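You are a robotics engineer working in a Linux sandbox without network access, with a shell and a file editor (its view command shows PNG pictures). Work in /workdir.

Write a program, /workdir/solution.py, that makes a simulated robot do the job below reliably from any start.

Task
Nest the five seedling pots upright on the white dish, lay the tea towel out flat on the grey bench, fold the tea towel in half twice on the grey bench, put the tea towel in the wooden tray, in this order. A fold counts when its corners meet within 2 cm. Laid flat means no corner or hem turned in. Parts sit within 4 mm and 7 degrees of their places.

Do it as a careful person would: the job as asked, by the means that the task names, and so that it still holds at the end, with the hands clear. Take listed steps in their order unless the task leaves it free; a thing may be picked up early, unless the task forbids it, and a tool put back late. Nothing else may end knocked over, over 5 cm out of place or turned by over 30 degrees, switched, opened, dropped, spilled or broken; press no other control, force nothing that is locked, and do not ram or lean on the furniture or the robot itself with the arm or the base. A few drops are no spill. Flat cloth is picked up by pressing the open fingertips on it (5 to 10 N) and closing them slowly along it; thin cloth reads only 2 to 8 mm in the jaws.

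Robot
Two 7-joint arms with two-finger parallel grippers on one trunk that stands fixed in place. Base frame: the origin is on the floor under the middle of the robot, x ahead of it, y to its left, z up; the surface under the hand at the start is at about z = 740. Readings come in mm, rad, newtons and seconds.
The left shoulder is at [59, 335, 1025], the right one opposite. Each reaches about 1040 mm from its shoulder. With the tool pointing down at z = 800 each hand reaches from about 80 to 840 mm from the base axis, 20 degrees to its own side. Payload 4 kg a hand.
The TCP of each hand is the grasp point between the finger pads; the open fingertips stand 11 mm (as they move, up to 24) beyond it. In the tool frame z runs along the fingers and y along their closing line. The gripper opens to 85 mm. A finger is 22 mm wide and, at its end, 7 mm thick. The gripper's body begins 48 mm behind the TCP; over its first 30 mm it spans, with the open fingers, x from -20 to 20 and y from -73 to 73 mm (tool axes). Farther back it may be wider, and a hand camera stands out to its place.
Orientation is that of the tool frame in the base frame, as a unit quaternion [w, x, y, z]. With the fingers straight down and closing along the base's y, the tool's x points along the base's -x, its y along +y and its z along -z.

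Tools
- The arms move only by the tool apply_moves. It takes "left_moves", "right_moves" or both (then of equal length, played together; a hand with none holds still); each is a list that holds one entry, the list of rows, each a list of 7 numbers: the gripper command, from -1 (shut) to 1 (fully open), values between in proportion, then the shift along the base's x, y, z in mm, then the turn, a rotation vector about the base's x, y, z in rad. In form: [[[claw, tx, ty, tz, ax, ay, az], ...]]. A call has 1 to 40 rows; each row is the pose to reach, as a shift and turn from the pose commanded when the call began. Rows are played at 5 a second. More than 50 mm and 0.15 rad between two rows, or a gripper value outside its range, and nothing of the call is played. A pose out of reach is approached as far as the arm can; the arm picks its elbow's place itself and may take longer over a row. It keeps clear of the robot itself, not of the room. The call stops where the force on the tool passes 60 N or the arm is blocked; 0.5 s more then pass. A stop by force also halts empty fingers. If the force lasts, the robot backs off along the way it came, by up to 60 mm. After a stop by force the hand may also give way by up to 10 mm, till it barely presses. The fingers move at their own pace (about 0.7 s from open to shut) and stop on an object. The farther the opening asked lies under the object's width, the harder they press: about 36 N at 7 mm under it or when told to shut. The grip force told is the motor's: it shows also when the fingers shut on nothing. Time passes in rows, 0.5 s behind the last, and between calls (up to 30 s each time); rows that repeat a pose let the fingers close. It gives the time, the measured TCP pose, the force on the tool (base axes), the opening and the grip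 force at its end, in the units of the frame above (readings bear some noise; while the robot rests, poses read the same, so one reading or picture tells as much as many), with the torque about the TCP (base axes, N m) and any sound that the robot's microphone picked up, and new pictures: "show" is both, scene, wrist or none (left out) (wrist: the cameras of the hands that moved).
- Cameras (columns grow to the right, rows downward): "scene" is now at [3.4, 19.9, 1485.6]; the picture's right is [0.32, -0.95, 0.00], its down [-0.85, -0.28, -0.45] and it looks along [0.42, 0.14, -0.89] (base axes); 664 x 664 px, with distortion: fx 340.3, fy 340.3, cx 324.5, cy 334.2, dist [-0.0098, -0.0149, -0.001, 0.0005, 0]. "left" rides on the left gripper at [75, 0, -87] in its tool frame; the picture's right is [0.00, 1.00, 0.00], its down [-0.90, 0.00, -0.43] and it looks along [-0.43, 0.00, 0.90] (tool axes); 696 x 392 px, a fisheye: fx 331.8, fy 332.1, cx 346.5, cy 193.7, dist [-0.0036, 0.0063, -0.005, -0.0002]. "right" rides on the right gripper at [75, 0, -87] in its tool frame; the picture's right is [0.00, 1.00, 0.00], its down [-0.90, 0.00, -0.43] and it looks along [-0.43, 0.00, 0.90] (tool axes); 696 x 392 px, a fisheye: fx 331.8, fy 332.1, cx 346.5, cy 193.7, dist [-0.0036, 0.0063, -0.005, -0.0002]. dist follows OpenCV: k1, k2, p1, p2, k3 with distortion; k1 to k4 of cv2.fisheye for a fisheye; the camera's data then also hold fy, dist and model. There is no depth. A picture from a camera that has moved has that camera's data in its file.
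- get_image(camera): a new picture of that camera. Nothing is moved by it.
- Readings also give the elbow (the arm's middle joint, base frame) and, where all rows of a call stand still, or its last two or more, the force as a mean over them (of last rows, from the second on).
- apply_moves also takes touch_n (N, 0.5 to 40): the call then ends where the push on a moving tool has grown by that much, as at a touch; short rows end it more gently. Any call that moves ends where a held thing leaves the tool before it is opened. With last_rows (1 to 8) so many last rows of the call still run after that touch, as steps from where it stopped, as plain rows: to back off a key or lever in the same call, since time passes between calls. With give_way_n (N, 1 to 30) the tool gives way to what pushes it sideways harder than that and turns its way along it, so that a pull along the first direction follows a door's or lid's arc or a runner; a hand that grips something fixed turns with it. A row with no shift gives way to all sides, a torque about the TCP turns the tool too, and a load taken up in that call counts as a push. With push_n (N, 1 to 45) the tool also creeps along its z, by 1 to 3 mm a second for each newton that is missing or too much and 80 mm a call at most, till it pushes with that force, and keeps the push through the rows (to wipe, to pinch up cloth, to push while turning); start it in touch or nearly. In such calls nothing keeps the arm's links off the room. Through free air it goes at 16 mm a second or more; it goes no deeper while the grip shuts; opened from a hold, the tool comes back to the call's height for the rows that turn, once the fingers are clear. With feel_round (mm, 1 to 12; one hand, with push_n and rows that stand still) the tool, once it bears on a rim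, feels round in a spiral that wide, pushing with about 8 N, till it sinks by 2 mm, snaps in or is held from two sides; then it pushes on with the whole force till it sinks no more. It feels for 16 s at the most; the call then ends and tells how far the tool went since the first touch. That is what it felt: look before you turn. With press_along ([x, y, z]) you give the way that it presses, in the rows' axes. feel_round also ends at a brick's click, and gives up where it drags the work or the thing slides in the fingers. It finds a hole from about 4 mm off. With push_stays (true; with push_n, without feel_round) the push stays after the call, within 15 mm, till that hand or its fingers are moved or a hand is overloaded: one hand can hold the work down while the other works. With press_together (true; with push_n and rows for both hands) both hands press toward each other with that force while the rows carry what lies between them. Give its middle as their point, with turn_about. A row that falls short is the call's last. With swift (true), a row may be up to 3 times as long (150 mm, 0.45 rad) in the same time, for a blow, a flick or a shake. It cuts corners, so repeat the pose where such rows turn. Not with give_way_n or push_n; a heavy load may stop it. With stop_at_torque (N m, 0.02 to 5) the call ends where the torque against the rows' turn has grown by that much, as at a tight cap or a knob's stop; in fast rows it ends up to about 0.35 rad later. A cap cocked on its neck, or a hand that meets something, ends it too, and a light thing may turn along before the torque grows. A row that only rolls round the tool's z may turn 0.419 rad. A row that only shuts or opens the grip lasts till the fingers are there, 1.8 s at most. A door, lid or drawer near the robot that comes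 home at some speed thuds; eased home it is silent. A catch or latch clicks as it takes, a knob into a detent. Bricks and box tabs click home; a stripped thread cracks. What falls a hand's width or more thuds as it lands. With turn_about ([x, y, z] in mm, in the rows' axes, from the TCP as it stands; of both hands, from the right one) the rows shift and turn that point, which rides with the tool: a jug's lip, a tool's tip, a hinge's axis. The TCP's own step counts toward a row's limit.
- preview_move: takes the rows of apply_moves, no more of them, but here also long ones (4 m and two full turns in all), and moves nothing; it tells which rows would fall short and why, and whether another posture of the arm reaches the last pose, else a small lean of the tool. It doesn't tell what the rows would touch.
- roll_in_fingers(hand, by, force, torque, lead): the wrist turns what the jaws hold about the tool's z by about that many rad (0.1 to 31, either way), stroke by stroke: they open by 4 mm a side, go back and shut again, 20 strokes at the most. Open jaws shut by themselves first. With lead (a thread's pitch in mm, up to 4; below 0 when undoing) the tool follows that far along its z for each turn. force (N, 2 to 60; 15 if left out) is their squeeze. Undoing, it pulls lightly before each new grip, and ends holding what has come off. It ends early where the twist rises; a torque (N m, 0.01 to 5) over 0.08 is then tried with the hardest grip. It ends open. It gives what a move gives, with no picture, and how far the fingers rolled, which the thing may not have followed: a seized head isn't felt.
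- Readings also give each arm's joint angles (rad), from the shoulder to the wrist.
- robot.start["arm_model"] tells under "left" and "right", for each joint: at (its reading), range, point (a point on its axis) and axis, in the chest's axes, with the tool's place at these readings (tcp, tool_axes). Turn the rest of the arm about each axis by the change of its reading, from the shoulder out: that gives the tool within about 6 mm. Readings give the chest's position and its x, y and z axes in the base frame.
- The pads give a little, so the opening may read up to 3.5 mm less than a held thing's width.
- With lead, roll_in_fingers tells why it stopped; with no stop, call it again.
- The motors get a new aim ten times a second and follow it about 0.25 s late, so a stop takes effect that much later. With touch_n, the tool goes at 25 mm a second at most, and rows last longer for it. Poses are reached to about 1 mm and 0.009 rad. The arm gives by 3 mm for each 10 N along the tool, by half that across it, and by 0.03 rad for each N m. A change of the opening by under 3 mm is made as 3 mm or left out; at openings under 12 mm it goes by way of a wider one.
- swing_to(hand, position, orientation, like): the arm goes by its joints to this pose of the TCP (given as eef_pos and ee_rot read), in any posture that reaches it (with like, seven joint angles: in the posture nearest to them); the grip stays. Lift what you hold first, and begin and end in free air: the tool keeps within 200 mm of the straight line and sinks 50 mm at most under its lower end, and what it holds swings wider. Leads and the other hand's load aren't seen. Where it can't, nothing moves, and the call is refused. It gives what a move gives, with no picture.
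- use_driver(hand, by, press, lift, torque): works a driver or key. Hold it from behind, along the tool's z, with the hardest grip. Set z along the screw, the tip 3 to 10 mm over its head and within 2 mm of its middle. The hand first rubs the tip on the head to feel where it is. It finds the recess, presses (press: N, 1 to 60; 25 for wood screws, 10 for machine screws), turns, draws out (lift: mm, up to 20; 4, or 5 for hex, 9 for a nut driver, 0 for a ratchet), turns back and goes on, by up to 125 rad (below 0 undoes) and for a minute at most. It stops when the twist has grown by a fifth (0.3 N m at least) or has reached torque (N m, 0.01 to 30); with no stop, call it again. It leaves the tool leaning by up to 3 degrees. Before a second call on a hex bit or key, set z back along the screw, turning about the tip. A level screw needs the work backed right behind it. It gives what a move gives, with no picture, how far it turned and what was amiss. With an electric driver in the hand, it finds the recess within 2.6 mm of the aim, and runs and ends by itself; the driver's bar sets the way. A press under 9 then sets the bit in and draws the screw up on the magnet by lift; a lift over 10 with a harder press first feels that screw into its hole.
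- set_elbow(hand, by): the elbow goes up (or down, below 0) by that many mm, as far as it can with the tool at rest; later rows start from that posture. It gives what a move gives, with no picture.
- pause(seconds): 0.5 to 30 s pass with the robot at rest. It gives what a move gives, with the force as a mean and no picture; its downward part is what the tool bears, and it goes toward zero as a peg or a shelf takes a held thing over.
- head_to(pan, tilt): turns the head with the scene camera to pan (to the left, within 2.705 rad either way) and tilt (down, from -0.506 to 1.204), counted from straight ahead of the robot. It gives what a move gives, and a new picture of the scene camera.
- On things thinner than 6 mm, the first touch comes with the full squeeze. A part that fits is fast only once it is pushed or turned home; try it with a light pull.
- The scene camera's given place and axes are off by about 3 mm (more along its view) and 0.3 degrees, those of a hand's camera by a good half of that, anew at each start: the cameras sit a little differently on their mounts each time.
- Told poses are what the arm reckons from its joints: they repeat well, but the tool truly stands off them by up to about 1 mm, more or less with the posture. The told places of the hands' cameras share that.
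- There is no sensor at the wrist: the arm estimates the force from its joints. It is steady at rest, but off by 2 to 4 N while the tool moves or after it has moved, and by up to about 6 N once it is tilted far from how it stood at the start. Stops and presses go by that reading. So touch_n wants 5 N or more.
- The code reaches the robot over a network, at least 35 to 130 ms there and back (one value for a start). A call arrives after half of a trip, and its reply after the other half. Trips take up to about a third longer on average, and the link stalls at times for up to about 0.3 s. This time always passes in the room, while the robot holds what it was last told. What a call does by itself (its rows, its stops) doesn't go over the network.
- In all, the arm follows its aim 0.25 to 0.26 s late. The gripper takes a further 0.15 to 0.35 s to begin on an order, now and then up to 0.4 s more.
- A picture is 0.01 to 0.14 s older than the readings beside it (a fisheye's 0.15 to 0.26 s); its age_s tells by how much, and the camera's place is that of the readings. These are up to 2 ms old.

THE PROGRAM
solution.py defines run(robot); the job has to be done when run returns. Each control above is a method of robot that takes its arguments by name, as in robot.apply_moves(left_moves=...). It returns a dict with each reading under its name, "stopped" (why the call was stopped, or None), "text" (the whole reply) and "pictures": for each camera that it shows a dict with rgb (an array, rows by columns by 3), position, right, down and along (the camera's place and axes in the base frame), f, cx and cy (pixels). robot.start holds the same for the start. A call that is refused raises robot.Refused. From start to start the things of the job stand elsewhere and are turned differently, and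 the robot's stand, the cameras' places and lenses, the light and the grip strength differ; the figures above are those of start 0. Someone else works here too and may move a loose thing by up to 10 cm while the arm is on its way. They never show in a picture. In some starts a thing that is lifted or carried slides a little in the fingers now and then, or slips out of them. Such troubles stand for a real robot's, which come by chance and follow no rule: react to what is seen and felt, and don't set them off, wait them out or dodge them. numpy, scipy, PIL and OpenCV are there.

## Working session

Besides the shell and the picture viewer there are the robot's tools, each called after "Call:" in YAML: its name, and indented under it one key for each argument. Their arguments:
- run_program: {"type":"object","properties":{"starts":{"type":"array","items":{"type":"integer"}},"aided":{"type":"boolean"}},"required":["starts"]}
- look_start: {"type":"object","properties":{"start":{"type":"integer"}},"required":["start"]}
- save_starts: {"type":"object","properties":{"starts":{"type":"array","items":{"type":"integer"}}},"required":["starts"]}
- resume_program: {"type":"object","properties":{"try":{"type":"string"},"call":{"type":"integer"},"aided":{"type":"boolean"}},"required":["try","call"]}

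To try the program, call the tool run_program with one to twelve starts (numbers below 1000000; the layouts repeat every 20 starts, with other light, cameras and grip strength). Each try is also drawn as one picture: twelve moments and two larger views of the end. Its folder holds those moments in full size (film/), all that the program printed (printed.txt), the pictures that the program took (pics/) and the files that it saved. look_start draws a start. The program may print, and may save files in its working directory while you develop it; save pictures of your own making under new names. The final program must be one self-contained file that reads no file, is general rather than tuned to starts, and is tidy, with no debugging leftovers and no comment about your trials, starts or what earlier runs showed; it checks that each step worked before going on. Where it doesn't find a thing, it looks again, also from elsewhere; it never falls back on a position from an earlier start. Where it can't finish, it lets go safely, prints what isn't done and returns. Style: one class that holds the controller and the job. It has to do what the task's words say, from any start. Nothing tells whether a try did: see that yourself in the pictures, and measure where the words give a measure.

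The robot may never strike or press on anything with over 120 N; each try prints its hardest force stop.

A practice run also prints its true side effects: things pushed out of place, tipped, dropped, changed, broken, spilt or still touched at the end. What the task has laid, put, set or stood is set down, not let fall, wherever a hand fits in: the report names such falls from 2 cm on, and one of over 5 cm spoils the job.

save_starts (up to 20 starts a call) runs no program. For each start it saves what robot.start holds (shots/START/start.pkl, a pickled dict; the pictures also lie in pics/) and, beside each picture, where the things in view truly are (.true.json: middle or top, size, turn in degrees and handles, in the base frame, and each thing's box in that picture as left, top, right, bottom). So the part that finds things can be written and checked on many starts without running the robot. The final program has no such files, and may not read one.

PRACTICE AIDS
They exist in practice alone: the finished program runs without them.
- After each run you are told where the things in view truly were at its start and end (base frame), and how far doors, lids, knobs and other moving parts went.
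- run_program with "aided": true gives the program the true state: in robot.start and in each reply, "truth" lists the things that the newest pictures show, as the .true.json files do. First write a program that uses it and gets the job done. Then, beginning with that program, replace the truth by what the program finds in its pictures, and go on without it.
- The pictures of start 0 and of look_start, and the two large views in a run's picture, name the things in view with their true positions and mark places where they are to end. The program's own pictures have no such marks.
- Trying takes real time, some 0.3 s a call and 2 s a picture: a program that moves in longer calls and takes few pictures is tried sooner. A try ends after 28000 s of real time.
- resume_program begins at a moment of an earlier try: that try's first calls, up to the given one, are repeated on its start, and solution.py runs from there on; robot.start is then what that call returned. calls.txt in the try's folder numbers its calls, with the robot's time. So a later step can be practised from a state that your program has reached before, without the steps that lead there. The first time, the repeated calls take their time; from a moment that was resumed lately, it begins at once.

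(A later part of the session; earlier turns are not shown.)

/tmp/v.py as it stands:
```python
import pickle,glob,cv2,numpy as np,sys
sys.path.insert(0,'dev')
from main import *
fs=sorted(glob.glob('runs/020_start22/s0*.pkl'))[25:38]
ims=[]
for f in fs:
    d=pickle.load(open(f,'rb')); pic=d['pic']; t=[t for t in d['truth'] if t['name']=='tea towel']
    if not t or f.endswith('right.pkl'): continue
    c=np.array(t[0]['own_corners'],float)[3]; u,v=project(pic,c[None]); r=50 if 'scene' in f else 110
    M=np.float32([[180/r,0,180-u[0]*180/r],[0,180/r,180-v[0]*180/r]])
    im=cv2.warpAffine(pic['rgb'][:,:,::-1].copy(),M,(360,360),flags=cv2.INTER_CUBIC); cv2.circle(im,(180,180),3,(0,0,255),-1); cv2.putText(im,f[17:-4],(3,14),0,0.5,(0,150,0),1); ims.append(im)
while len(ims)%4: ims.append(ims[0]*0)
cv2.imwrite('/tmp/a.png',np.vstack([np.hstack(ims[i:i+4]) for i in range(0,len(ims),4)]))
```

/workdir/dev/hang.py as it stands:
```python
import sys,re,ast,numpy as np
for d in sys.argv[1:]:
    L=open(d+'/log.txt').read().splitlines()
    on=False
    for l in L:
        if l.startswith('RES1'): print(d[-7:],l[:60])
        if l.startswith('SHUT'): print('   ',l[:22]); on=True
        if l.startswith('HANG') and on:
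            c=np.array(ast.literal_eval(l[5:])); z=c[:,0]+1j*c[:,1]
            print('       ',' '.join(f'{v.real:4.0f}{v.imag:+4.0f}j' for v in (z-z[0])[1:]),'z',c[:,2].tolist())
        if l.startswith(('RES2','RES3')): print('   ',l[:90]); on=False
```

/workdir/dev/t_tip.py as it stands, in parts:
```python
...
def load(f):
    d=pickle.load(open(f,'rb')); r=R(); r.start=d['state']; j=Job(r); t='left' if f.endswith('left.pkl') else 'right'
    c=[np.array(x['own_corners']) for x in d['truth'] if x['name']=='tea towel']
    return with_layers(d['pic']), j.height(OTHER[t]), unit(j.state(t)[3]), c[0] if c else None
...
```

```bash
cd /workdir; cat dev/x13.py; cat dev/wrap.py; cat dev/t_d.py; python dev/t_d.py | tail -40; python dev/hang.py runs/025_* | tail -70
```

```text
    ORDER = [0, 2, 3, 4, 9, 10, 12, 13, 14, 17, 1, 8, 5, 11, 15, 19, 6, 7, 16, 18]
    index = property(lambda s: s.ORDER.index(s.layout) + s.folds)
    SCOOP = property(lambda s: (0.02, -0.04)[s.index % 2])
    folds = 0
    watch = DRY = False
    LAST = 600

    def c(self):
        return self.own[:, 0] + 1j * self.own[:, 1]

    def nest_pots(self):
        self.locate_dish()

    def stow(self, *a):
        log("== stow")
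        self.dragging = True
        Job.stow(self, *a)
        self.dragging = False

    def check(self, good, complaint):
        f = __import__("sys")._getframe(1).f_locals
        log("CHECK", good, complaint, *[f"{k} {rnd(list(f[k].values()) if isinstance(f[k], dict) else f[k])}" for k in ("quality", "end", "first", "reach", "left", "right") if k in f])

    def carry_pairs(self, pairs, **options):
        if getattr(self, "dragging", False):
            before = self.c()[self.order]
            self.look("scene")
            log("SHUT3", self.opening("left"), self.opening("right"), "moved", rnd((self.c()[self.order] - before) / self.axis))
            self.dragging = False
            for k in (slice(0, 1), slice(1, 3)):
                Job.carry_pairs(self, pairs[k], step=10)
                self.look("scene")
                log("HANG", self.own[self.order].astype(int).tolist())
            pairs = pairs[3:]
        Job.carry_pairs(self, pairs, **options)
        if self.watch:
            self.look("scene")
            if len(getattr(self, "order", ())):
                log("HANG", self.own[self.order].astype(int).tolist())

    def closeup(self, hand):
        self.look(hand)

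    def let_go(self):
        log("== let_go", traceback.format_exc().splitlines()[-1])
        self.watch, self.order = False, []
        Job.let_go(self)
        if self.now["time_s"] > self.LAST:
            raise RuntimeError("enough")

    def fold_and_stow(self):
        Job.fold_and_stow(self)
        if not self.DRY:
            raise Trouble("done")

    def fold_once(self, hems):
        log("== fold_once")
        self.watch = True
        self.folds += 1
        return Job.fold_once(self, hems)

    def survey_half(self, crease, white):
        log("== survey_half")
        places = Job.survey_half(self, crease, white)
        c = self.c()
        top, bottom = (sorted(k, key=lambda i: c[i].imag) for k in (([1, 2], [0, 3]) if white else ([0, 3], [1, 2])))
        self.order = [top[1], bottom[1], bottom[0], top[0]]
        top, bottom = list(c[top]), list(c[bottom])
        log("RES1", white, rnd(np.array(top) - bottom), "top", rnd(top), "pinch off", rnd(places["left"].imag - c.imag.mean()))
        if abs(np.array(top) - bottom).max() > 40:
            raise Trouble("bad first fold")
        return places

    def pinch(self, spots, gap, push=9.0, layers=1):
        if layers == 1:
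            return Job.pinch(self, spots, gap, push, layers)
        before = self.c()[self.order]
        Job.pinch(self, spots, gap, push, layers)
        self.look("left")
        log("SHUT2", gap, self.opening("left"), self.opening("right"), "moved", rnd(self.c()[self.order] - before))

    def survey_quarter(self, hand, middle, axis, white, z):
        log("== survey_quarter", hand)
        out = Job.survey_quarter(self, hand, middle, axis, white, z)
        c = self.c()[self.order]
        with suppress(Trouble):
            side = 1j * axis * SIDE[hand]
            self.travel({hand: [self.over(hand, c[0] - 25 * axis + 45 * side, 820, np.angle(-side), 85, -0.25 * side)]}, hold=2)
            self.closeup(hand)
            self.travel({hand: [pose(z=900)]})
        self.axis = axis
        log("RES2" if hand == "left" else "RES3", self.SCOOP, "spread", rnd(abs(c[:, None] - c).max()), rnd((c - c[0]) / axis), "z", self.own[self.order, 2],
            "corner", rnd((c[0] - middle) / axis), "crease", rnd((out[0] - middle) / axis), rnd(out[1] / axis))
        if abs(c[:, None] - c).max() > 50 and not self.DRY:
            raise Trouble("bad second fold")
        return out


# ---------------------------------------------------------------- development harness
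import inspect, json, pickle, time, traceback

LAYOUTS = @LAYOUTS@
T0 = time.time()
LOG = open("log.txt", "w")


def rnd(v):
    if isinstance(v, (tuple, list)):
        return "(" + ", ".join(rnd(x) for x in v) + ")"
    if isinstance(v, np.ndarray):
        return rnd(v.tolist()) if v.ndim else rnd(v.item())
    if isinstance(v, complex):
        return f"{v.real:.1f}{v.imag:+.1f}j" if abs(v) > 1.01 or v == 0 else f"<{np.degrees(np.angle(v)):.1f}"
    if isinstance(v, (float, np.floating)):
        return f"{v:.2f}" if abs(v) < 10 else f"{v:.1f}"
    return str(v)[:60]


def log(*a):
    print(*a, file=LOG, flush=True)


def traced(f):
    def g(*a, **k):
        out = f(*a, **k)
        log("     ", f.__name__, "->", rnd(out))
        return out
    return g


for _n in @TRACED@:
    if _n in globals():
        globals()[_n] = traced(globals()[_n])


def where():
    skip = ("where", "play", "move", "go", "travel", "carry", "carry_pairs", "look", "g", "<dictcomp>", "<listcomp>", "<genexpr>", "overview", "pinch", "<lambda>", "press", "press_in_line")
    f = inspect.currentframe()
    while f.f_code.co_name in skip:
        f = f.f_back
    return f"{f.f_code.co_name}_{f.f_lineno}"


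class Counter:
    def __init__(self, robot):
        self.robot, self.start, self.Refused, self.n = robot, robot.start, robot.Refused, 0

    def __getattr__(self, name):
        def call(**k):
            self.n += 1
            return getattr(self.robot, name)(**k)
        return call


def staged(name):
    def g(self, *a):
        log(f"== {name}{rnd(a)[:40]} after call {self.robot.n}")
        return getattr(Job, name)(self, *a)
    return g


class Dev(Job):
    def __init__(self, robot):
        super().__init__(Counter(robot))
        self.layout = LAYOUTS[min(LAYOUTS, key=lambda k: abs(np.array(k) - robot.start["left_eef_pos"][:2]).sum())]
        self.shots, self.calls, self.truth = 0, 0, []

    def play(self, rows, options):
        try:
            ok = super().play(rows, options)
        except Trouble as t:
            log("TROUBLE", where(), t, self.now.get("stopped"))
            raise
        s = self.now
        log(f"{s['time_s']:.0f}s/{time.time()-T0:.0f} {where()}", *[
            f"| {h[0]} {rnd(self.place(h))} z{self.height(h):.1f} F{s[h+'_contact_force']} gap {s[h+'_finger_gap']} gf {s[h+'_finger_force']:.0f} J{np.round(s[h+'_joint angles'],1).tolist()}".replace(", ", ",")
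            + (f" MISS {self.miss({h: rows[-1][h]}):.0f}" if self.miss({h: rows[-1][h]}) > 8 and not options else "")
            for h in rows[0]], ("STOP " + s["stopped"][:90]) if s["stopped"] else "")
        return ok

    def look(self, camera):
        r = self.robot.get_image(camera=camera)
        pic = r["pictures"][camera]
        self.shots += 1
        self.truth = r.get("truth") or []
        name = f"s{self.shots:03d}_{where()}_{camera}"
        keep = {k: v for k, v in self.now.items() if k not in ("pictures", "text", "arm_model", "truth")}
        pickle.dump({"pic": pic, "truth": self.truth, "state": keep}, open(name + ".pkl", "wb"))
        t = [t for t in self.truth if t["name"] == "tea towel"]
        if t:
            self.own = np.array(t[0]["own_corners"])
        log("   ", name, *([np.array(t[0]["own_corners"]).astype(int).tolist(), "open", t[0].get("lies_open")] if t and "pot" not in name else []))
        return with_layers(pic)

@EXTRA@

for _n in @STAGES@:
    if hasattr(Job, _n) and _n not in vars(Dev):
        setattr(Dev, _n, staged(_n))
RESUME = @RESUME@


def run(robot):
    job = Dev(robot)
    try:
        key = min(RESUME, key=lambda k: abs(np.array(k) - [*robot.start["left_eef_pos"], *robot.start["right_eef_pos"]]).sum()) if RESUME and robot.start["time_s"] > 0 else None
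        if key:
            name, args, state, job.robot.n = pickle.loads(RESUME[key])
            vars(job).update(state)
            log("resumed at", name, job.robot.n, "time", robot.start["time_s"])
            job.resumed(name, args)
        else:
            job.work()
    except Exception:
        log(traceback.format_exc())
        print(traceback.format_exc()[-300:])
        job.look("scene")
import sys,re,ast,glob,numpy as np
rows=[]
for d in sorted(glob.glob('runs/02[0-9]_start*')+glob.glob('runs/019_start*')):
    try: L=open(d+'/log.txt').read().splitlines()
    except: continue
    flat=None; pin=''
    for i,l in enumerate(L):
        m=re.match(r'\s+s\d+_(\w+) (\[\[.*\]\]) open',l)
        if m and 'view_sides' in m.group(1): flat=np.array(ast.literal_eval(m.group(2)))
        if l.startswith('== fold_once'): f0=flat; k=i
        if l.startswith('RES1'):
            z=f0[:,0]+1j*f0[:,1]; hand=np.sign(((z[1]-z[0]).conjugate()*(z[3]-z[0])).imag)
            ax=(z[1]+z[2]-z[0]-z[3]); ax*=np.sign(ax.real); hem=(z[3]-z[0]+z[2]-z[1]); hem*=np.sign(hem.imag)
            shear=np.degrees(np.angle(hem/ax/1j))
            gaps=[re.findall(r'gap ([\d.]+) gf (\d+)',x) for x in L[k:i] if 'fold_once' in x and 'gap' in x]
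            r2=next((x for x in L[i:] if x.startswith(('RES2','== let_go'))),'')
            r3=next((x for x in L[i:] if x.startswith(('RES3','== let_go'))),'')
            sp=lambda r:(re.findall(r'spread ([\d.]+)',r)+['-'])[0]
            g2=re.findall(r'^RES2 (\d+)',r2)
            print(d[5:].replace('_start',' '),int(hand),'W' if 'True' in l else 'B',re.search(r'\(.*?\)',l).group(0),'ang %.1f shear %.1f'%(np.degrees(np.angle(ax)),shear),l.split('pinch off')[-1][:6],gaps[4] if len(gaps)>4 else '',g2,sp(r2),sp(r3))
021 50 1 B (0.0+7.0j, 3.0+7.0j) ang 0.9 shear -1.0  0.00 [('2.4', '26'), ('3.2', '3')] ['35'] 36.2 26.2
021 52 1 W (1.0+5.0j, 1.0+2.0j) ang -0.1 shear -0.1  -2.75 [('2.4', '31'), ('2.4', '31')] ['15'] 13.0 23.9
021 53 1 W (2.0-1.0j, 19.0+19.0j) ang 0.2 shear -2.1  4.50 [('2.8', '4'), ('2.5', '28')] ['35'] 31.6 25.5
022 60 1 B (5.0+2.0j, 2.0+0.0j) ang -0.1 shear 0.2  1.00 [('2.5', '12'), ('2.9', '7')] ['80'] 17.9 -
022 62 1 B (3.0+0.0j, 4.0-1.0j) ang 0.5 shear 0.5  1.75 [('2.4', '28'), ('2.7', '4')] ['80'] 13.6 18.9
022 62 1 W (2.0-1.0j, 18.0+2.0j) ang 0.7 shear -0.0  3.25 [('2.7', '8'), ('2.4', '13')] ['68'] 15.6 21.8
022 63 -1 W (2.0-4.0j, -15.0-20.0j) ang -9.9 shear 2.9  3.00 [('2.9', '11'), ('2.9', '6')] ['80'] 29.8 -
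022 64 1 B (4.0+1.0j, <0.0) ang 0.1 shear 0.5  -0.25 [('2.9', '5'), ('2.9', '9')] ['68'] 25.6 -
022 68 1 B (-2.0+2.0j, 2.0+1.0j) ang -0.1 shear 0.2  0.27 [('2.4', '26'), ('2.7', '5')] [] - -
022 68 1 W (3.0-1.0j, 2.0+0.0j) ang -0.1 shear -0.1  0.11 [('2.7', '10'), ('2.7', '6')] ['80'] 18.4 -
022 69 1 W (3.0+1.0j, 4.0+0.0j) ang -0.5 shear 0.4  0.25 [('2.7', '9'), ('2.4', '42')] ['80'] 34.7 -
022 71 -1 W (0.0-5.0j, 2.0-7.0j) ang -1.2 shear 1.0  -2.00 [('2.4', '22'), ('2.9', '5')] ['68'] 40.3 -
022 72 1 B (2.0+2.0j, 1.0+1.0j) ang -0.5 shear 0.3  1.75 [('2.4', '40'), ('2.4', '40')] ['68'] 39.4 -
022 75 1 B (1.0+3.0j, 6.0+2.0j) ang 0.3 shear -0.1  1.75 [('2.9', '6'), ('2.3', '21')] ['80'] 18.0 -
022 75 1 W (5.0+1.0j, 5.0+7.0j) ang 0.5 shear -0.0  2.00 [('2.9', '6'), ('2.9', '4')] ['68'] 22.5 -
022 79 1 B (0.0+0.0j, 5.0-1.0j) ang -1.2 shear 0.5  2.75 [('2.3', '33'), ('2.3', '33')] ['68'] 13.5 -
023 80 -1 W (3.0-6.0j, 6.0-8.0j) ang -0.5 shear 0.7  -0.50 [('2.8', '3'), ('2.4', '33')] ['85'] 21.0 16.1
023 80 -1 B (15.0-13.0j, 2.0-5.0j) ang -0.9 shear 2.4  -3.00 [('2.8', '6'), ('2.8', '8')] ['80'] 31.4 41.1
023 81 -1 W (-3.0+1.0j, -12.0+1.0j) ang -1.9 shear 0.4  -1.31 [('2.9', '10'), ('2.6', '26')] ['80'] 9.49 -
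023 82 1 B (2.0+3.0j, 3.0+1.0j) ang 0.5 shear 0.1  1.50 [('2.8', '6'), ('2.4', '22')] ['80'] 12.1 18.7
023 83 -1 W (1.0-9.0j, 3.0-6.0j) ang -1.3 shear 0.9  -0.75 [('2.8', '4'), ('2.5', '22')] ['85'] 21.2 36.7
023 83 1 W (0.0+4.0j, 4.0+2.0j) ang -0.6 shear -0.7  -1.50 [('2.8', '10'), ('3.2', '3')] ['80'] 13.9 18.4
023 84 -1 B (1.0-5.0j, 3.0-4.0j) ang -0.5 shear 0.5  0.25 [('2.3', '24'), ('2.7', '4')] ['80'] 48.8 41.3
023 88 -1 B (1.0-7.0j, 3.0-7.0j) ang -0.7 shear 1.0  0.74 [('2.4', '24'), ('2.4', '25')] ['85'] 60.9 -
023 90 1 B (2.0+2.0j, 0.0+0.0j) ang -0.3 shear 0.1  -1.50 [('2.7', '4'), ('2.4', '24')] ['80'] 18.2 16.8
023 94 -1 W (2.0-6.0j, 2.0-7.0j) ang -1.1 shear 1.1  1.96 [('2.4', '15'), ('2.4', '18')] ['85'] 19.0 15.5
023 97 1 B (3.0+2.0j, 2.0+1.0j) ang 0.8 shear 0.5  -0.75 [('2.5', '37'), ('2.5', '37')] ['80'] 30.9 23.8
023 97 -1 B (4.0-9.0j, 9.0-10.0j) ang -1.7 shear 1.7  -2.75 [('2.9', '13'), ('2.9', '10')] ['85'] 35.0 25.1
025 100 -1 W (2.0-5.0j, 0.0-7.0j) ang -0.6 shear 1.0  1.00 [('2.5', '28'), ('2.8', '4')] ['0'] 22.8 38.6
025 100 -1 B (1.0-6.0j, 2.0-5.0j) ang -1.6 shear 1.5  -0.75 [('2.8', '8'), ('2.5', '12')] [] 16.1 16.2
025 101 1 B (5.0+4.0j, -2.0+3.0j) ang 0.5 shear 0.5  1.28 [('2.3', '40'), ('2.7', '5')] ['0'] 19.7 20.8
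025 102 1 B (0.0+2.0j, 3.0+1.0j) ang -0.7 shear 0.1  -0.25 [('2.9', '6'), ('2.3', '44')] ['0'] 28.0 21.5
025 102 1 W (5.0-4.0j, 0.0+2.0j) ang 3.0 shear 1.7  -2.00 [('2.9', '13'), ('2.9', '6')] [] 44.0 45.8
025 103 1 B (<90.0, 0.0+0.0j) ang -0.1 shear -0.1  1.25 [('2.9', '11'), ('2.9', '8')] [] 12.2 32.6
025 104 -1 W (1.0-4.0j, 2.0-8.0j) ang -1.3 shear 1.0  1.00 [('2.4', '40'), ('2.8', '7')] ['0'] 16.8 18.2
025 104 1 W (1.0+1.0j, 2.0+2.0j) ang -0.9 shear 0.3  0.25 [('2.4', '40'), ('2.8', '6')] [] 27.5 44.8
025 109 1 B (1.0+1.0j, 1.0-2.0j) ang 0.1 shear 0.4  -1.25 [('2.9', '10'), ('2.9', '10')] [] 15.6 43.4
025 112 1 B (2.0+5.0j, 4.0+12.0j) ang 1.2 shear -1.1  0.75 [('2.4', '39'), ('2.9', '8')] [] 55.9 -
025 113 -1 W (2.0-10.0j, 3.0-4.0j) ang -1.9 shear 1.5  -1.50 [('2.7', '9'), ('2.3', '24')] [] 9.90 9.00
025 117 1 B (8.0+5.0j, 0.0+5.0j) ang -0.2 shear 0.1  -0.50 [('2.9', '5'), ('2.9', '5')] ['0'] 20.6 18.0
    SHUT3 6.5 5.9 moved (4
         -35 +26j  -33 +24j  -25 -13j z [751, 749, 743, 741]
         -38 +20j  -39 +22j  -23 +13j z [777, 792, 778, 769]
         -37 +27j  -37 +25j  -23 +16j z [752, 756, 750, 747]
    RES3 -0.04 spread 45.8 (0.0+0.0j, -26.9+37.1j, -27.5+35.2j, -16.9+22.3j) z [752. 755. 750.
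tart103 RES1 False (<90.0, 0.0+0.0j) top (534.0+58.0j, 533.0+403.0j)
    SHUT2 80 4.4 5.2 moved
          -3 -14j   -1 -16j   -2 -23j z [774, 762, 757, 757]
          -7 +10j   -4  +7j   -3  +2j z [751, 742, 742, 741]
    RES2 -0.04 spread 12.2 (0.0+0.0j, -4.3+11.4j, -1.2+7.5j, -2.4+2.7j) z [751. 742. 742. 741.
    SHUT3 6.0 4.4 moved (-
          -9 +12j   -5 +18j   -3 +15j z [752, 744, 742, 741]
         -11 +13j  -14 +27j  -10 +19j z [783, 769, 755, 746]
         -10 +14j  -14 +26j  -13 +26j z [759, 753, 760, 755]
    RES3 -0.04 spread 32.6 (0.0+0.0j, -4.5+15.8j, -3.2+32.5j, -2.6+31.2j) z [758. 750. 749. 74
tart104 RES1 True (1.0-4.0j, 2.0-8.0j) top (535.0+54.0j, 534.0+398.0
    SHUT2 80 5.6 5.2 moved
          -6 -29j   -5 -34j  -10 -55j z [782, 755, 756, 757]
           5 +16j    4 +12j    5  +7j z [757, 745, 744, 741]
    RES2 0.02 spread 16.8 (0.0+0.0j, 0.9+16.7j, 0.9+12.6j, 3.1+8.0j) z [757. 745. 744. 741.] c
    SHUT3 5.2 7.3 moved (6
           6  +9j    2 +20j    2 +16j z [753, 744, 742, 741]
          11 +10j    4 +19j   10 +27j z [792, 786, 792, 787]
           4  -1j    0 +15j    3 +18j z [762, 751, 749, 747]
    RES3 0.02 spread 18.2 (0.0+0.0j, 4.6+1.9j, -5.7+13.9j, -4.0+17.8j) z [762. 751. 749. 747.]
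tart104 RES1 True (1.0+1.0j, 2.0+2.0j) top (534.0+56.0j, 535.0+404.0
    SHUT2 80 4.5 3.5 moved
         -10  +2j  -21 -12j  -25 -17j z [772, 762, 755, 756]
          -5  +9j  -23 +12j  -29  +6j z [742, 742, 742, 741]
    RES2 -0.04 spread 27.5 (0.0+0.0j, -5.8+6.8j, -24.0+9.5j, -27.4+2.5j) z [743. 743. 743. 741
    SHUT3 7.3 4.9 moved (5
          -5 +11j  -20 +33j  -24 +31j z [742, 744, 743, 741]
          -6  +1j  -25  +9j  -29 +12j z [780, 776, 789, 793]
          -5  +5j  -18 +31j  -20 +40j z [751, 750, 748, 748]
    RES3 -0.04 spread 44.8 (0.0+0.0j, -6.5+2.7j, -29.9+20.2j, -35.1+27.8j) z [748. 748. 749. 7
tart109 RES1 False (1.0+1.0j, 1.0-2.0j) top (536.0+61.0j, 533.0+406.
    SHUT2 80 4.3 4.1 moved
         -11  -5j  -18 -14j  -20 -26j z [774, 764, 755, 756]
          -1  +5j   -9  +6j  -12  -5j z [749, 747, 743, 741]
    RES2 -0.04 spread 15.6 (0.0+0.0j, -3.1+7.6j, -11.6+10.5j, -13.0-0.8j) z [748. 746. 743. 74
    SHUT3 7.5 8.1 moved (4
          -7 +21j  -12 +30j  -12 +21j z [745, 745, 742, 741]
          -8 +19j  -17 +35j  -14 +29j z [777, 780, 760, 756]
          -8 +23j  -20 +36j  -17 +35j z [752, 754, 765, 756]
    RES3 -0.04 spread 43.4 (0.0+0.0j, -12.7+20.7j, -28.7+32.6j, -22.6+32.9j) z [753. 754. 764.
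tart112 RES1 False (2.0+5.0j, 4.0+12.0j) top (534.0+65.0j, 535.0+408
    SHUT2 80 7.6 3.6 moved
         -15 -15j  -25 -67j  -18 -58j z [768, 753, 741, 745]
         -16  +9j  -39 +40j  -27 +23j z [753, 750, 741, 741]
    RES2 -0.04 spread 55.9 (0.0+0.0j, -14.9+9.9j, -33.7+44.5j, -23.9+26.2j) z [753. 750. 741. 
tart113 RES1 True (2.0-10.0j, 3.0-4.0j) top (537.0+54.0j, 535.0+403.
    SHUT2 80 4.7 8.2 moved
          -1  -8j    2 -17j    8 -27j z [773, 758, 761, 758]
          -4  +8j   -1  +3j    3  +1j z [749, 748, 748, 741]
    RES2 -0.04 spread 9.90 (0.0+0.0j, -1.5+8.4j, 0.7+3.9j, 4.1+0.2j) z [749. 748. 747. 741.] c
    SHUT3 24.2 12.9 moved 
          -3  +6j    0  +2j    5  +1j z [751, 749, 748, 742]
           2  +1j    5  +0j    8  +7j z [788, 785, 778, 776]
           2  +1j    5  -3j    9  +0j z [756, 754, 754, 747]
    RES3 -0.04 spread 9.00 (0.0+0.0j, 2.2+0.4j, 4.0-4.3j, 8.6-2.5j) z [756. 754. 754. 748.] co
tart117 RES1 False (8.0+5.0j, 0.0+5.0j) top (536.0+59.0j, 534.0+405.
    SHUT2 80 6.4 5.9 moved
          -6  -3j  -13 -23j  -11 -41j z [773, 768, 753, 759]
           1  -5j   -5  -1j   -1 -20j z [749, 746, 742, 741]
    RES2 0.02 spread 20.6 (0.0+0.0j, 1.1-5.0j, -6.0-0.2j, -0.4-20.0j) z [748. 746. 742. 741.] 
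    SHUT3 6.8 8.8 moved (7
           1  -4j   -2  +0j    4 -20j z [748, 744, 743, 741]
           3  -4j    2  -2j    6  -7j z [781, 773, 774, 747]
           2  -4j    1  +1j    5 -16j z [753, 752, 750, 747]
    RES3 0.02 spread 18.0 (0.0+0.0j, 2.2-3.9j, <2.6, 6.8-16.7j) z [753. 751. 749. 747.] corner
```

```bash
cd /workdir; ls dev; for v in 6 7 8; do echo "--- v$v"; sed -n '/    def stow/,/# The whole job/p' dev/main_v$v.py; done | head -120; for r in runs/0{15,16,17,18,19,20,21,22,23,24,25}_*; do echo -n "$r "; grep -oE "^[0-9]+s/[0-9]+" $r/log.txt | tail -1; done 2>/dev/null | awk '{printf "%s %s; ", substr($1,6), $2} END {print ""}' | sed 's/_start/ /g'
```

```text
base.py
both.py
build.py
col.py
corner_sheet.py
crop.py
dry.py
e1.py
e2.py
e3.py
e4.py
e5.py
e6.py
e7.py
e8.py
edges.py
folds.py
geo.py
hang.py
joints.py
lanes.py
main.py
main_v1.py
main_v2.py
main_v3.py
main_v4.py
main_v5.py
main_v6.py
main_v7.py
main_v8.py
meas.py
ortho.py
quarter_sheet.py
seq.sh
sheet.py
short.py
space.py
t_blue.py
t_blue2.py
t_blue3.py
t_cls.py
t_cls2.py
t_cls3.py
t_cls4.py
t_d.py
t_diff.py
t_dish.py
t_grad.py
t_half.py
t_held.py
t_hem.py
t_ik.py
t_peak.py
t_peak2.py
t_pots.py
t_pull.py
t_self.py
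t_set.py
t_tip.py
t_tip2.py
t_white.py
wrap.py
x1.py
x10.py
x11.py
x12.py
x13.py
x2.py
x3.py
x4.py
x5.py
x6.py
x7.py
x8.py
x9.py
--- v6
    def stow(self, crease, axis):
        """Takes the folded towel up by its crease and lays it in the tray.

        One finger of each hand holds the cloth down, and the other sweeps the crease up to it.
        """
        gap, push, half = 64, 8, 96
        at = crease + 1j * axis * (gap - 9)
        self.press_in_line({hand: at + axis * (half * SIDE[hand] - 0.5j * gap) for hand in HANDS}, axis, gap, push, 2, 0.07)
        self.shut(HANDS, push, gap // 4, 0.5j * axis * gap)
        centre, along, *_ = self.tray
        self.carry_pairs([self.in_line(at + 1j * axis * y, half, z, axis) for y, z in ((10, 780), (50, 860), (0, 905))]
                         + [self.in_line(centre + 88j * along, half, 905, along)], step=20, hold=3)
        self.carry_pairs([self.in_line(centre + 1j * along * y, half, z, along)
                          for y, z in ((83, 872), (53, 845), (-22, 775), (-42, 757))], step=12, hold=2)
        self.move({hand: [pose(self.place(hand) - 0.5j * along * gap, gap=gap) for gap in (14, 24, 34, 44, 54)] for hand in HANDS}, hold=3)
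        self.leave_line(0)
        self.travel({"left": [pose(self.place("left") + 250j + 30, 930)]})
        self.park("left")

    # The whole job
--- v7
    def stow(self, crease, axis):
        """Takes the folded towel up by its crease and lays it in the tray.

        One finger of each hand holds the cloth down, and the other sweeps the crease up to it.
        """
        gap, push, half = 64, 8, 96
        at = crease + 1j * axis * (gap - 9)
        self.press_in_line({hand: at + axis * (half * SIDE[hand] - 0.5j * gap) for hand in HANDS}, axis, gap, push, 2, 0.07)
        self.shut_slowly(gap, push, 1j * axis)
        centre, along, *_ = self.tray
        lean = self.LEAN3
        self.carry_pairs([self.in_line(at + 1j * axis * y, half, z, axis) for y, z in ((10, 780), (50, 860), (0, 915))]
                         + [self.in_line(centre + 100j * along, half, 915, along, 0.4 * lean),
                            self.in_line(centre + 97j * along, half, 900, along, lean)], step=20, hold=3)
        way = [(93, 872, lean), (62, 845, lean), (25, 812, 0.9 * lean), (-18, 775, 0.5 * lean), (-42, 757, 0.1 * lean)]
        self.carry_pairs([self.in_line(centre + 1j * along * y, half, z, along, lean) for y, z, lean in way], step=12, hold=2)
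        self.move({hand: [pose(self.place(hand) - 0.5j * along * gap, gap=gap) for gap in (14, 24, 34, 44, 54)] for hand in HANDS}, hold=3)
        self.leave_line(0)
        self.travel({"left": [pose(self.place("left") + 250j + 30, 930)]})
        self.park("left")

    # The whole job
--- v8
    def stow(self, crease, axis):
        """Takes the folded towel up by its crease and lays it in the tray.

        One finger of each hand holds the cloth down, and the other sweeps the crease up to it.
        """
        gap, push, half = 64, 8, 96
        at = crease + 1j * axis * (gap - 9)
        self.press(self.enter_line({hand: at + axis * (half * SIDE[hand] - 0.5j * gap) for hand in HANDS}, axis, gap, 0.07), gap, push, 2)
        self.shut_slowly(gap, push, 1j * axis)
        centre, along, *_ = self.tray
        lean = self.LEAN3
        self.carry_pairs([self.in_line(at + 1j * axis * y, half, z, axis) for y, z in ((10, 780), (50, 860), (0, 915))]
                         + [self.in_line(centre + 100j * along, half, 915, along, 0.4 * lean),
                            self.in_line(centre + 97j * along, half, 900, along, lean)], step=20, hold=3)
        way = [(93, 872, lean), (62, 845, lean), (25, 812, 0.9 * lean), (-18, 775, 0.5 * lean), (-42, 757, 0.1 * lean)]
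        self.carry_pairs([self.in_line(centre + 1j * along * y, half, z, along, lean) for y, z, lean in way], step=12, hold=2)
        self.move({hand: [pose(self.place(hand) - 0.5j * along * gap, gap=gap) for gap in (14, 24, 34, 44, 54)] for hand in HANDS}, hold=3)
        self.leave_line(0)
        self.travel({"left": [pose(self.place("left") + 250j + 30, 930)]})
        self.park("left")

    # The whole job
015 14 432s/1258; 016 0 719s/3320; 016 10 725s/3468; 016 11 836s/3870; 016 12 565s/2800; 016 13 673s/3177; 016 14 522s/2396; 016 15 632s/2867; 016 2 555s/2685; 016 3 794s/3625; 016 4 621s/2804; 016 8 645s/3079; 016 9 591s/2823; 017 0 173s/805; 017 10 182s/850; 017 11 245s/1161; 017 12 182s/903; 017 13 427s/1779; 017 15 353s/1380; 017 19 203s/987; 017 2 307s/1315; 017 3 217s/1009; 017 4 276s/1324; 017 8 217s/996; 017 9 188s/864; 018 0 418s/1815; 018 10 284s/1170; 018 11 510s/1995; 018 12 302s/1318; 018 13 314s/1360; 018 15 512s/1941; 018 19 390s/1725; 018 2 591s/2263; 018 3 444s/1793; 018 4 293s/1328; 018 8 336s/1351; 018 9 298s/1282; 019 0 304s/1108; 019 10 311s/1138; 019 11 297s/1104; 019 12 334s/1237; 019 13 354s/1284; 019 15 378s/1315; 019 19 467s/1563; 019 2 323s/1116; 019 3 318s/1100; 019 4 438s/1515; 019 8 434s/1445; 019 9 430s/1384; 020 20 595s/1758; 020 21 582s/1642; 020 22 309s/906; 020 23 525s/1648; 020 24 386s/1208; 020 25 558s/1552; 020 29 297s/892; 020 30 372s/1072; 020 32 286s/885; 020 33 302s/899; 020 34 311s/890; 020 37 429s/1274; 021 40 400s/1383; 021 41 384s/1329; 021 42 473s/1499; 021 43 596s/1998; 021 44 452s/1600; 021 48 435s/1450; 021 49 405s/1305; 021 50 653s/2249; 021 52 465s/1491; 021 53 433s/1434; 021 54 406s/1385; 021 57 356s/1142; 022 60 736s/2700; 022 62 870s/2860; 022 63 846s/2695; 022 64 691s/2345; 022 65 845s/3085; 022 68 931s/3108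; 022 69 857s/3032; 022 71 802s/2813; 022 72 676s/2314; 022 73 607s/2114; 022 75 860s/2917; 022 79 695s/2510; 023 80 830s/2541; 023 81 698s/2414; 023 82 665s/2252; 023 83 856s/2683; 023 84 639s/2171; 023 88 750s/2549; 023 89 655s/2421; 023 90 878s/2942; 023 92 680s/2369; 023 93 652s/2258; 023 94 733s/2464; 023 97 849s/2764; 024 0 98s/72; 024 1 57s/43; 024 2 49s/35; 025 100 732s/1910; 025 101 741s/2132; 025 102 800s/2116; 025 103 802s/2153; 025 104 773s/2068; 025 108 801s/2205; 025 109 638s/1932; 025 110 790s/2232; 025 112 612s/1776; 025 113 675s/1902; 025 114 646s/1985; 025 117 615s/1818; 
```

```bash
cd /workdir; python - <<'E'
import pickle,glob
f=sorted(glob.glob('runs/025_start113/*closeup*'))
print(f)
d=pickle.load(open(f[0],'rb'))
print([t for t in d['truth'] if t['name']=='tea towel'])
E
grep -hE "^RES[23]|^SHUT3" runs/01[5-9]_*/log.txt runs/02[0-4]_*/log.txt | cut -c1-110 | grep -B2 "^RES3" | grep -v "^--" | tail -75
```

```text
['runs/025_start113/s065_closeup_1210_left.pkl', 'runs/025_start113/s072_closeup_1210_right.pkl']
[{'name': 'tea towel', 'centre': [394.0, 137.0, 744.0], 'corners': [[254.0, 194.0, 748.0], [283.0, 42.0, 741.0], [526.0, 73.0, 758.0], [496.0, 240.0, 748.0]], 'top_z': 767.0, 'own_corners': [[496.0, 240.0, 748.0], [499.0, 232.0, 749.0], [503.0, 233.0, 741.0], [499.0, 236.0, 747.0]], 'lies_open': 0.26}]
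RES3 40 1.1 spread 226.7 (0.0+0.0j, -177.5+110.3j, -132.2+49.3j, -1.0-32.0j) z [748. 741. 741. 747.] corner 11
RES2 40 0.5 spread 13.3 (0.0+0.0j, -4.0+2.0j, 3.0+3.0j, 0.0-10.0j) z [748. 743. 741. 741.] corner 126.0+84.2j 
RES3 40 0.5 spread 21.4 (0.0+0.0j, -6.7+12.6j, 6.1+20.2j, 0.2+21.4j) z [755. 751. 749. 747.] corner 126.3+66.7
RES2 46 1.1 spread 9.85 (0.0+0.0j, -6.0+7.0j, -4.0+5.0j, -2.0-2.0j) z [745. 742. 741. 741.] corner 129.0+75.8j
RES3 46 1.1 spread 19.0 (0.0+0.0j, -6.9+15.6j, 4.5+15.4j, 10.8+15.6j) z [752. 750. 749. 747.] corner 118.9+74.
RES2 46 0.5 spread 135.3 (0.0+0.0j, -86.0+66.0j, -77.0-69.0j, -26.0-6.0j) z [741. 741. 741. 742.] corner 121.0
RES3 46 0.5 spread 188.1 (0.0+0.0j, -161.0+91.7j, -115.8+72.9j, 0.9-4.0j) z [751. 747. 791. 747.] corner 119.0
RES2 46 1.1 spread 46.8 (0.0+0.0j, -15.0+31.0j, -35.0+31.0j, -31.0+8.0j) z [741. 741. 741. 741.] corner 143.0+
RES3 46 1.1 spread 59.2 (0.0+0.0j, -26.4+42.1j, -45.7+37.7j, -39.2+22.0j) z [747. 747. 747. 747.] corner 141.5
RES2 40 0.5 spread 25.2 (0.0+0.0j, -1.0+7.0j, -8.0+9.0j, -5.0-16.0j) z [742. 741. 741. 741.] corner 129.0+79.2
RES3 40 0.5 spread 42.1 (0.0+0.0j, -7.3+16.9j, -2.7+15.0j, -20.9-22.9j) z [749. 748. 747. 747.] corner 121.5+7
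RES2 46 1.1 spread 198.5 (0.0+0.0j, -148.0+105.0j, -124.0-92.0j, -8.0+1.0j) z [741. 741. 741. 741.] corner 125
RES3 46 1.1 spread 281.5 (0.0+0.0j, -258.1+112.2j, -149.7+43.2j, -5.1+4.4j) z [747. 741. 741. 747.] corner 125
RES2 46 0.5 spread 12.4 (0.0+0.0j, -4.0-2.0j, -2.0-3.0j, -3.0-12.0j) z [744. 743. 743. 741.] corner 127.0+84.2
RES3 46 0.5 spread 16.2 (0.0+0.0j, -8.9+3.1j, -6.2+4.8j, -15.9+2.6j) z [749. 750. 749. 747.] corner 126.0+58.1
RES2 44 1.0 spread 209.7 (0.0+0.0j, -100.0+8.0j, -193.0-82.0j, -14.0-12.0j) z [758. 754. 741. 758.] corner 117
RES3 44 1.0 spread 153.5 (0.0+0.0j, -136.7+60.9j, -148.8+37.6j, -1.7-3.8j) z [753. 793. 741. 747.] corner 117.
RES2 44 1.0 spread 175.3 (0.0+0.0j, -157.0+78.0j, -83.0+0.0j, -7.0-8.0j) z [742. 741. 741. 741.] corner 129.0+
RES3 44 1.0 spread 182.2 (0.0+0.0j, -156.6+85.4j, -108.9+82.5j, 1.2-5.7j) z [750. 754. 773. 747.] corner 124.9
RES2 36 1.0 spread 199.4 (0.0+0.0j, -194.0+46.0j, -156.0-71.0j, -5.0-1.0j) z [743. 741. 741. 741.] corner 118.
RES3 36 1.0 spread 232.6 (0.0+0.0j, -225.9+55.5j, -176.8+48.0j, -43.9+33.2j) z [747. 744. 762. 769.] corner 11
RES2 44 1.0 spread 107.2 (0.0+0.0j, -86.0+64.0j, -77.0-41.0j, -9.0-1.0j) z [741. 741. 741. 741.] corner 124.0+
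RES3 44 1.0 spread 216.7 (0.0+0.0j, -147.0+85.1j, -183.7+109.3j, 2.8-1.1j) z [748. 747. 758. 747.] corner 125.
RES2 36 1.0 spread 177.9 (0.0+0.0j, -142.0+98.0j, -129.0-64.0j, 3.0-5.0j) z [742. 744. 741. 741.] corner 124.0
RES3 36 1.0 spread 205.7 (0.0+0.0j, -176.1+106.2j, -143.2+46.6j, -66.4+34.2j) z [747. 741. 744. 776.] corner 1
RES2 44 1.0 spread 138.0 (0.0+0.0j, -127.0+54.0j, -80.0-22.0j, -11.0+2.0j) z [741. 741. 741. 742.] corner 128.
RES3 44 1.0 spread 151.6 (0.0+0.0j, -135.1+68.8j, -112.2+65.2j, -4.5+9.6j) z [749. 748. 746. 748.] corner 113.
RES2 35 1.0 spread 139.4 (0.0+0.0j, -112.0+83.0j, -60.0-32.0j, -11.0+0.0j) z [741. 741. 741. 741.] corner 118.
RES3 35 1.0 spread 163.1 (0.0+0.0j, -140.2+83.3j, -109.7+73.4j, -26.0+4.9j) z [747. 766. 775. 752.] corner 120
RES2 35 1.0 spread 129.8 (0.0+0.0j, -91.0+68.0j, -110.0-53.0j, 12.0-11.0j) z [745. 743. 741. 741.] corner 112.
RES3 35 1.0 spread 170.4 (0.0+0.0j, -135.0+67.4j, -98.0+64.0j, 11.9-18.9j) z [749. 801. 773. 747.] corner 111.
RES2 35 1.0 spread 15.1 (0.0+0.0j, -6.0+6.0j, -3.0+4.0j, -4.0-9.0j) z [749. 748. 742. 741.] corner 128.0+81.0j
RES3 35 1.0 spread 24.0 (0.0+0.0j, -12.0+20.8j, -0.2+18.4j, -1.7+16.0j) z [756. 756. 749. 747.] corner 117.7+7
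RES2 35 1.0 spread 36.2 (0.0+0.0j, -3.0-2.0j, 0.0+8.0j, -15.0-25.0j) z [762. 746. 743. 741.] corner 123.0+81.0
RES3 35 1.0 spread 26.2 (0.0+0.0j, -11.4+10.7j, 9.4+21.5j, 14.4+6.1j) z [767. 751. 749. 747.] corner 115.5+70.
RES2 15 1.0 spread 13.0 (0.0+0.0j, -8.0+7.0j, -4.0+4.0j, -8.0-6.0j) z [747. 743. 742. 741.] corner 124.0+81.5j
RES3 15 1.0 spread 23.9 (0.0+0.0j, -17.1+16.7j, -2.4+13.7j, -8.8+12.0j) z [753. 749. 750. 747.] corner 121.8+7
RES2 35 1.0 spread 31.6 (0.0+0.0j, -30.0-10.0j, -12.0+3.0j, -7.0-9.0j) z [744. 745. 743. 741.] corner 123.0+83
RES3 35 1.0 spread 25.5 (0.0+0.0j, -19.0+17.0j, -16.0+13.0j, -18.6+14.8j) z [747. 748. 748. 747.] corner 123.0
RES2 80 11 spread 13.6 (0.0+0.0j, -6.0+11.0j, -4.0+6.0j, -2.0-2.0j) z [753. 749. 741. 741.] corner 128.0+78.0j
SHUT3 11 6.8 8.9 before (0.0+0.0j, -6.0+11.0j, -4.0+6.0j, -2.0-2.0j) moved (3.0+2.0j, 3.0+2.0j, 3.0+2.0j, 3.0+
RES3 80 11 spread 18.9 (0.0+0.0j, -12.2+14.4j, -5.2+10.1j, -7.1+10.7j) z [759. 753. 748. 747.] corner 108.9+95
RES2 68 19 spread 15.6 (0.0+0.0j, -11.0+9.0j, -2.0+5.0j, 0.0-2.0j) z [748. 752. 745. 741.] corner 128.0+81.8j 
SHUT3 19 8.1 11.6 before (0.0+0.0j, -10.0+10.0j, -2.0+6.0j, <-90.0) moved (5.0+3.0j, 4.0+2.0j, 4.0+2.0j, 4.0+2
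RES3 68 19 spread 21.8 (0.0+0.0j, -18.1+12.2j, -2.3+9.2j, -0.7+7.6j) z [752. 762. 753. 749.] corner 106.7+96.3
RES2 85 -0.1 spread 21.0 (0.0+0.0j, -7.0+19.8j, -7.1+18.8j, -3.6+13.5j) z [748. 746. 745. 743.] corner 135.6+6
SHUT3 5.6 8.0
RES3 85 -0.1 spread 16.1 (0.0+0.0j, -5.6+15.1j, -2.8+13.6j, 3.1+12.7j) z [754. 752. 752. 749.] corner 112.9+76
RES2 80 -0.55 spread 31.4 (0.0+0.0j, -1.7+31.4j, 10.5+14.0j, 20.1+10.0j) z [756. 748. 741. 741.] corner 110.7+
SHUT3 13.6 7.6
RES3 80 -0.55 spread 41.1 (0.0+0.0j, -9.2+30.9j, 12.5-4.1j, 25.1+11.1j) z [766. 753. 749. 747.] corner 105.7+7
RES2 80 -0.55 spread 12.1 (0.0+0.0j, -2.5+2.6j, -4.9+6.1j, -2.2-5.7j) z [748. 747. 741. 741.] corner 130.4+83.
SHUT3 6.6 3.5
RES3 80 -0.55 spread 18.7 (0.0+0.0j, -5.1+3.7j, 0.8+18.7j, 0.8+18.7j) z [754. 753. 749. 747.] corner 119.0+76.
RES2 85 -0.1 spread 21.2 (0.0+0.0j, -3.8+13.4j, 8.8+18.4j, 11.7+17.7j) z [747. 747. 750. 741.] corner 117.1+59
SHUT3 8.0 13.2
RES3 85 -0.1 spread 36.7 (0.0+0.0j, -2.5+15.1j, 16.4+24.6j, 23.3+28.3j) z [754. 753. 760. 747.] corner 111.8+5
RES2 80 -0.55 spread 13.9 (0.0+0.0j, -2.2-0.5j, -11.6+7.1j, -13.4-3.8j) z [752. 750. 743. 741.] corner 119.0+8
SHUT3 6.8 11.2
RES3 80 -0.55 spread 18.4 (0.0+0.0j, -2.4-3.3j, -8.4+14.1j, -5.9+12.1j) z [754. 751. 751. 747.] corner 127.4+7
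RES2 80 -0.55 spread 48.8 (0.0+0.0j, -23.5+42.4j, -4.0+7.2j, -2.6-1.7j) z [747. 745. 746. 741.] corner 127.4+7
SHUT3 4.3 5.9
RES3 80 -0.55 spread 41.3 (0.0+0.0j, -26.8+31.1j, 1.9+13.8j, 6.8+7.1j) z [755. 770. 754. 747.] corner 115.6+75
RES2 80 -0.55 spread 18.2 (0.0+0.0j, 0.0+0.0j, 0.3+8.0j, 2.6-10.1j) z [757. 757. 742. 741.] corner 125.6+80.6j
SHUT3 9.2 8.5
RES3 80 -0.55 spread 16.8 (0.0+0.0j, 0.0+0.0j, -4.1+16.3j, -2.2+14.1j) z [762. 762. 749. 747.] corner 121.7+70
RES2 85 -0.1 spread 19.0 (0.0+0.0j, -5.4+18.2j, -3.3+14.7j, -1.2+11.1j) z [757. 748. 745. 741.] corner 131.1+6
SHUT3 5.9 6.4
RES3 85 -0.1 spread 15.5 (0.0+0.0j, -4.7+14.4j, -4.7+14.4j, -2.9+15.3j) z [762. 755. 751. 747.] corner 117.2+7
RES2 80 -0.1 spread 30.9 (0.0+0.0j, -6.1+4.8j, -15.5+20.6j, -1.8-7.0j) z [752. 745. 741. 743.] corner 130.3+84
SHUT3 7.6 13.3
RES3 80 -0.1 spread 23.8 (0.0+0.0j, -3.9-3.2j, -10.8+19.6j, -4.2+4.8j) z [758. 754. 747. 749.] corner 133.2+74
RES2 85 -0.55 spread 35.0 (0.0+0.0j, -8.5+18.8j, 13.8+6.4j, 22.0+1.6j) z [749. 746. 751. 746.] corner 104.6+77
SHUT3 9.4 10.1
RES3 85 -0.55 spread 25.1 (0.0+0.0j, -12.9+21.5j, 4.3+18.2j, 10.3+18.4j) z [756. 752. 755. 752.] corner 113.0+
```

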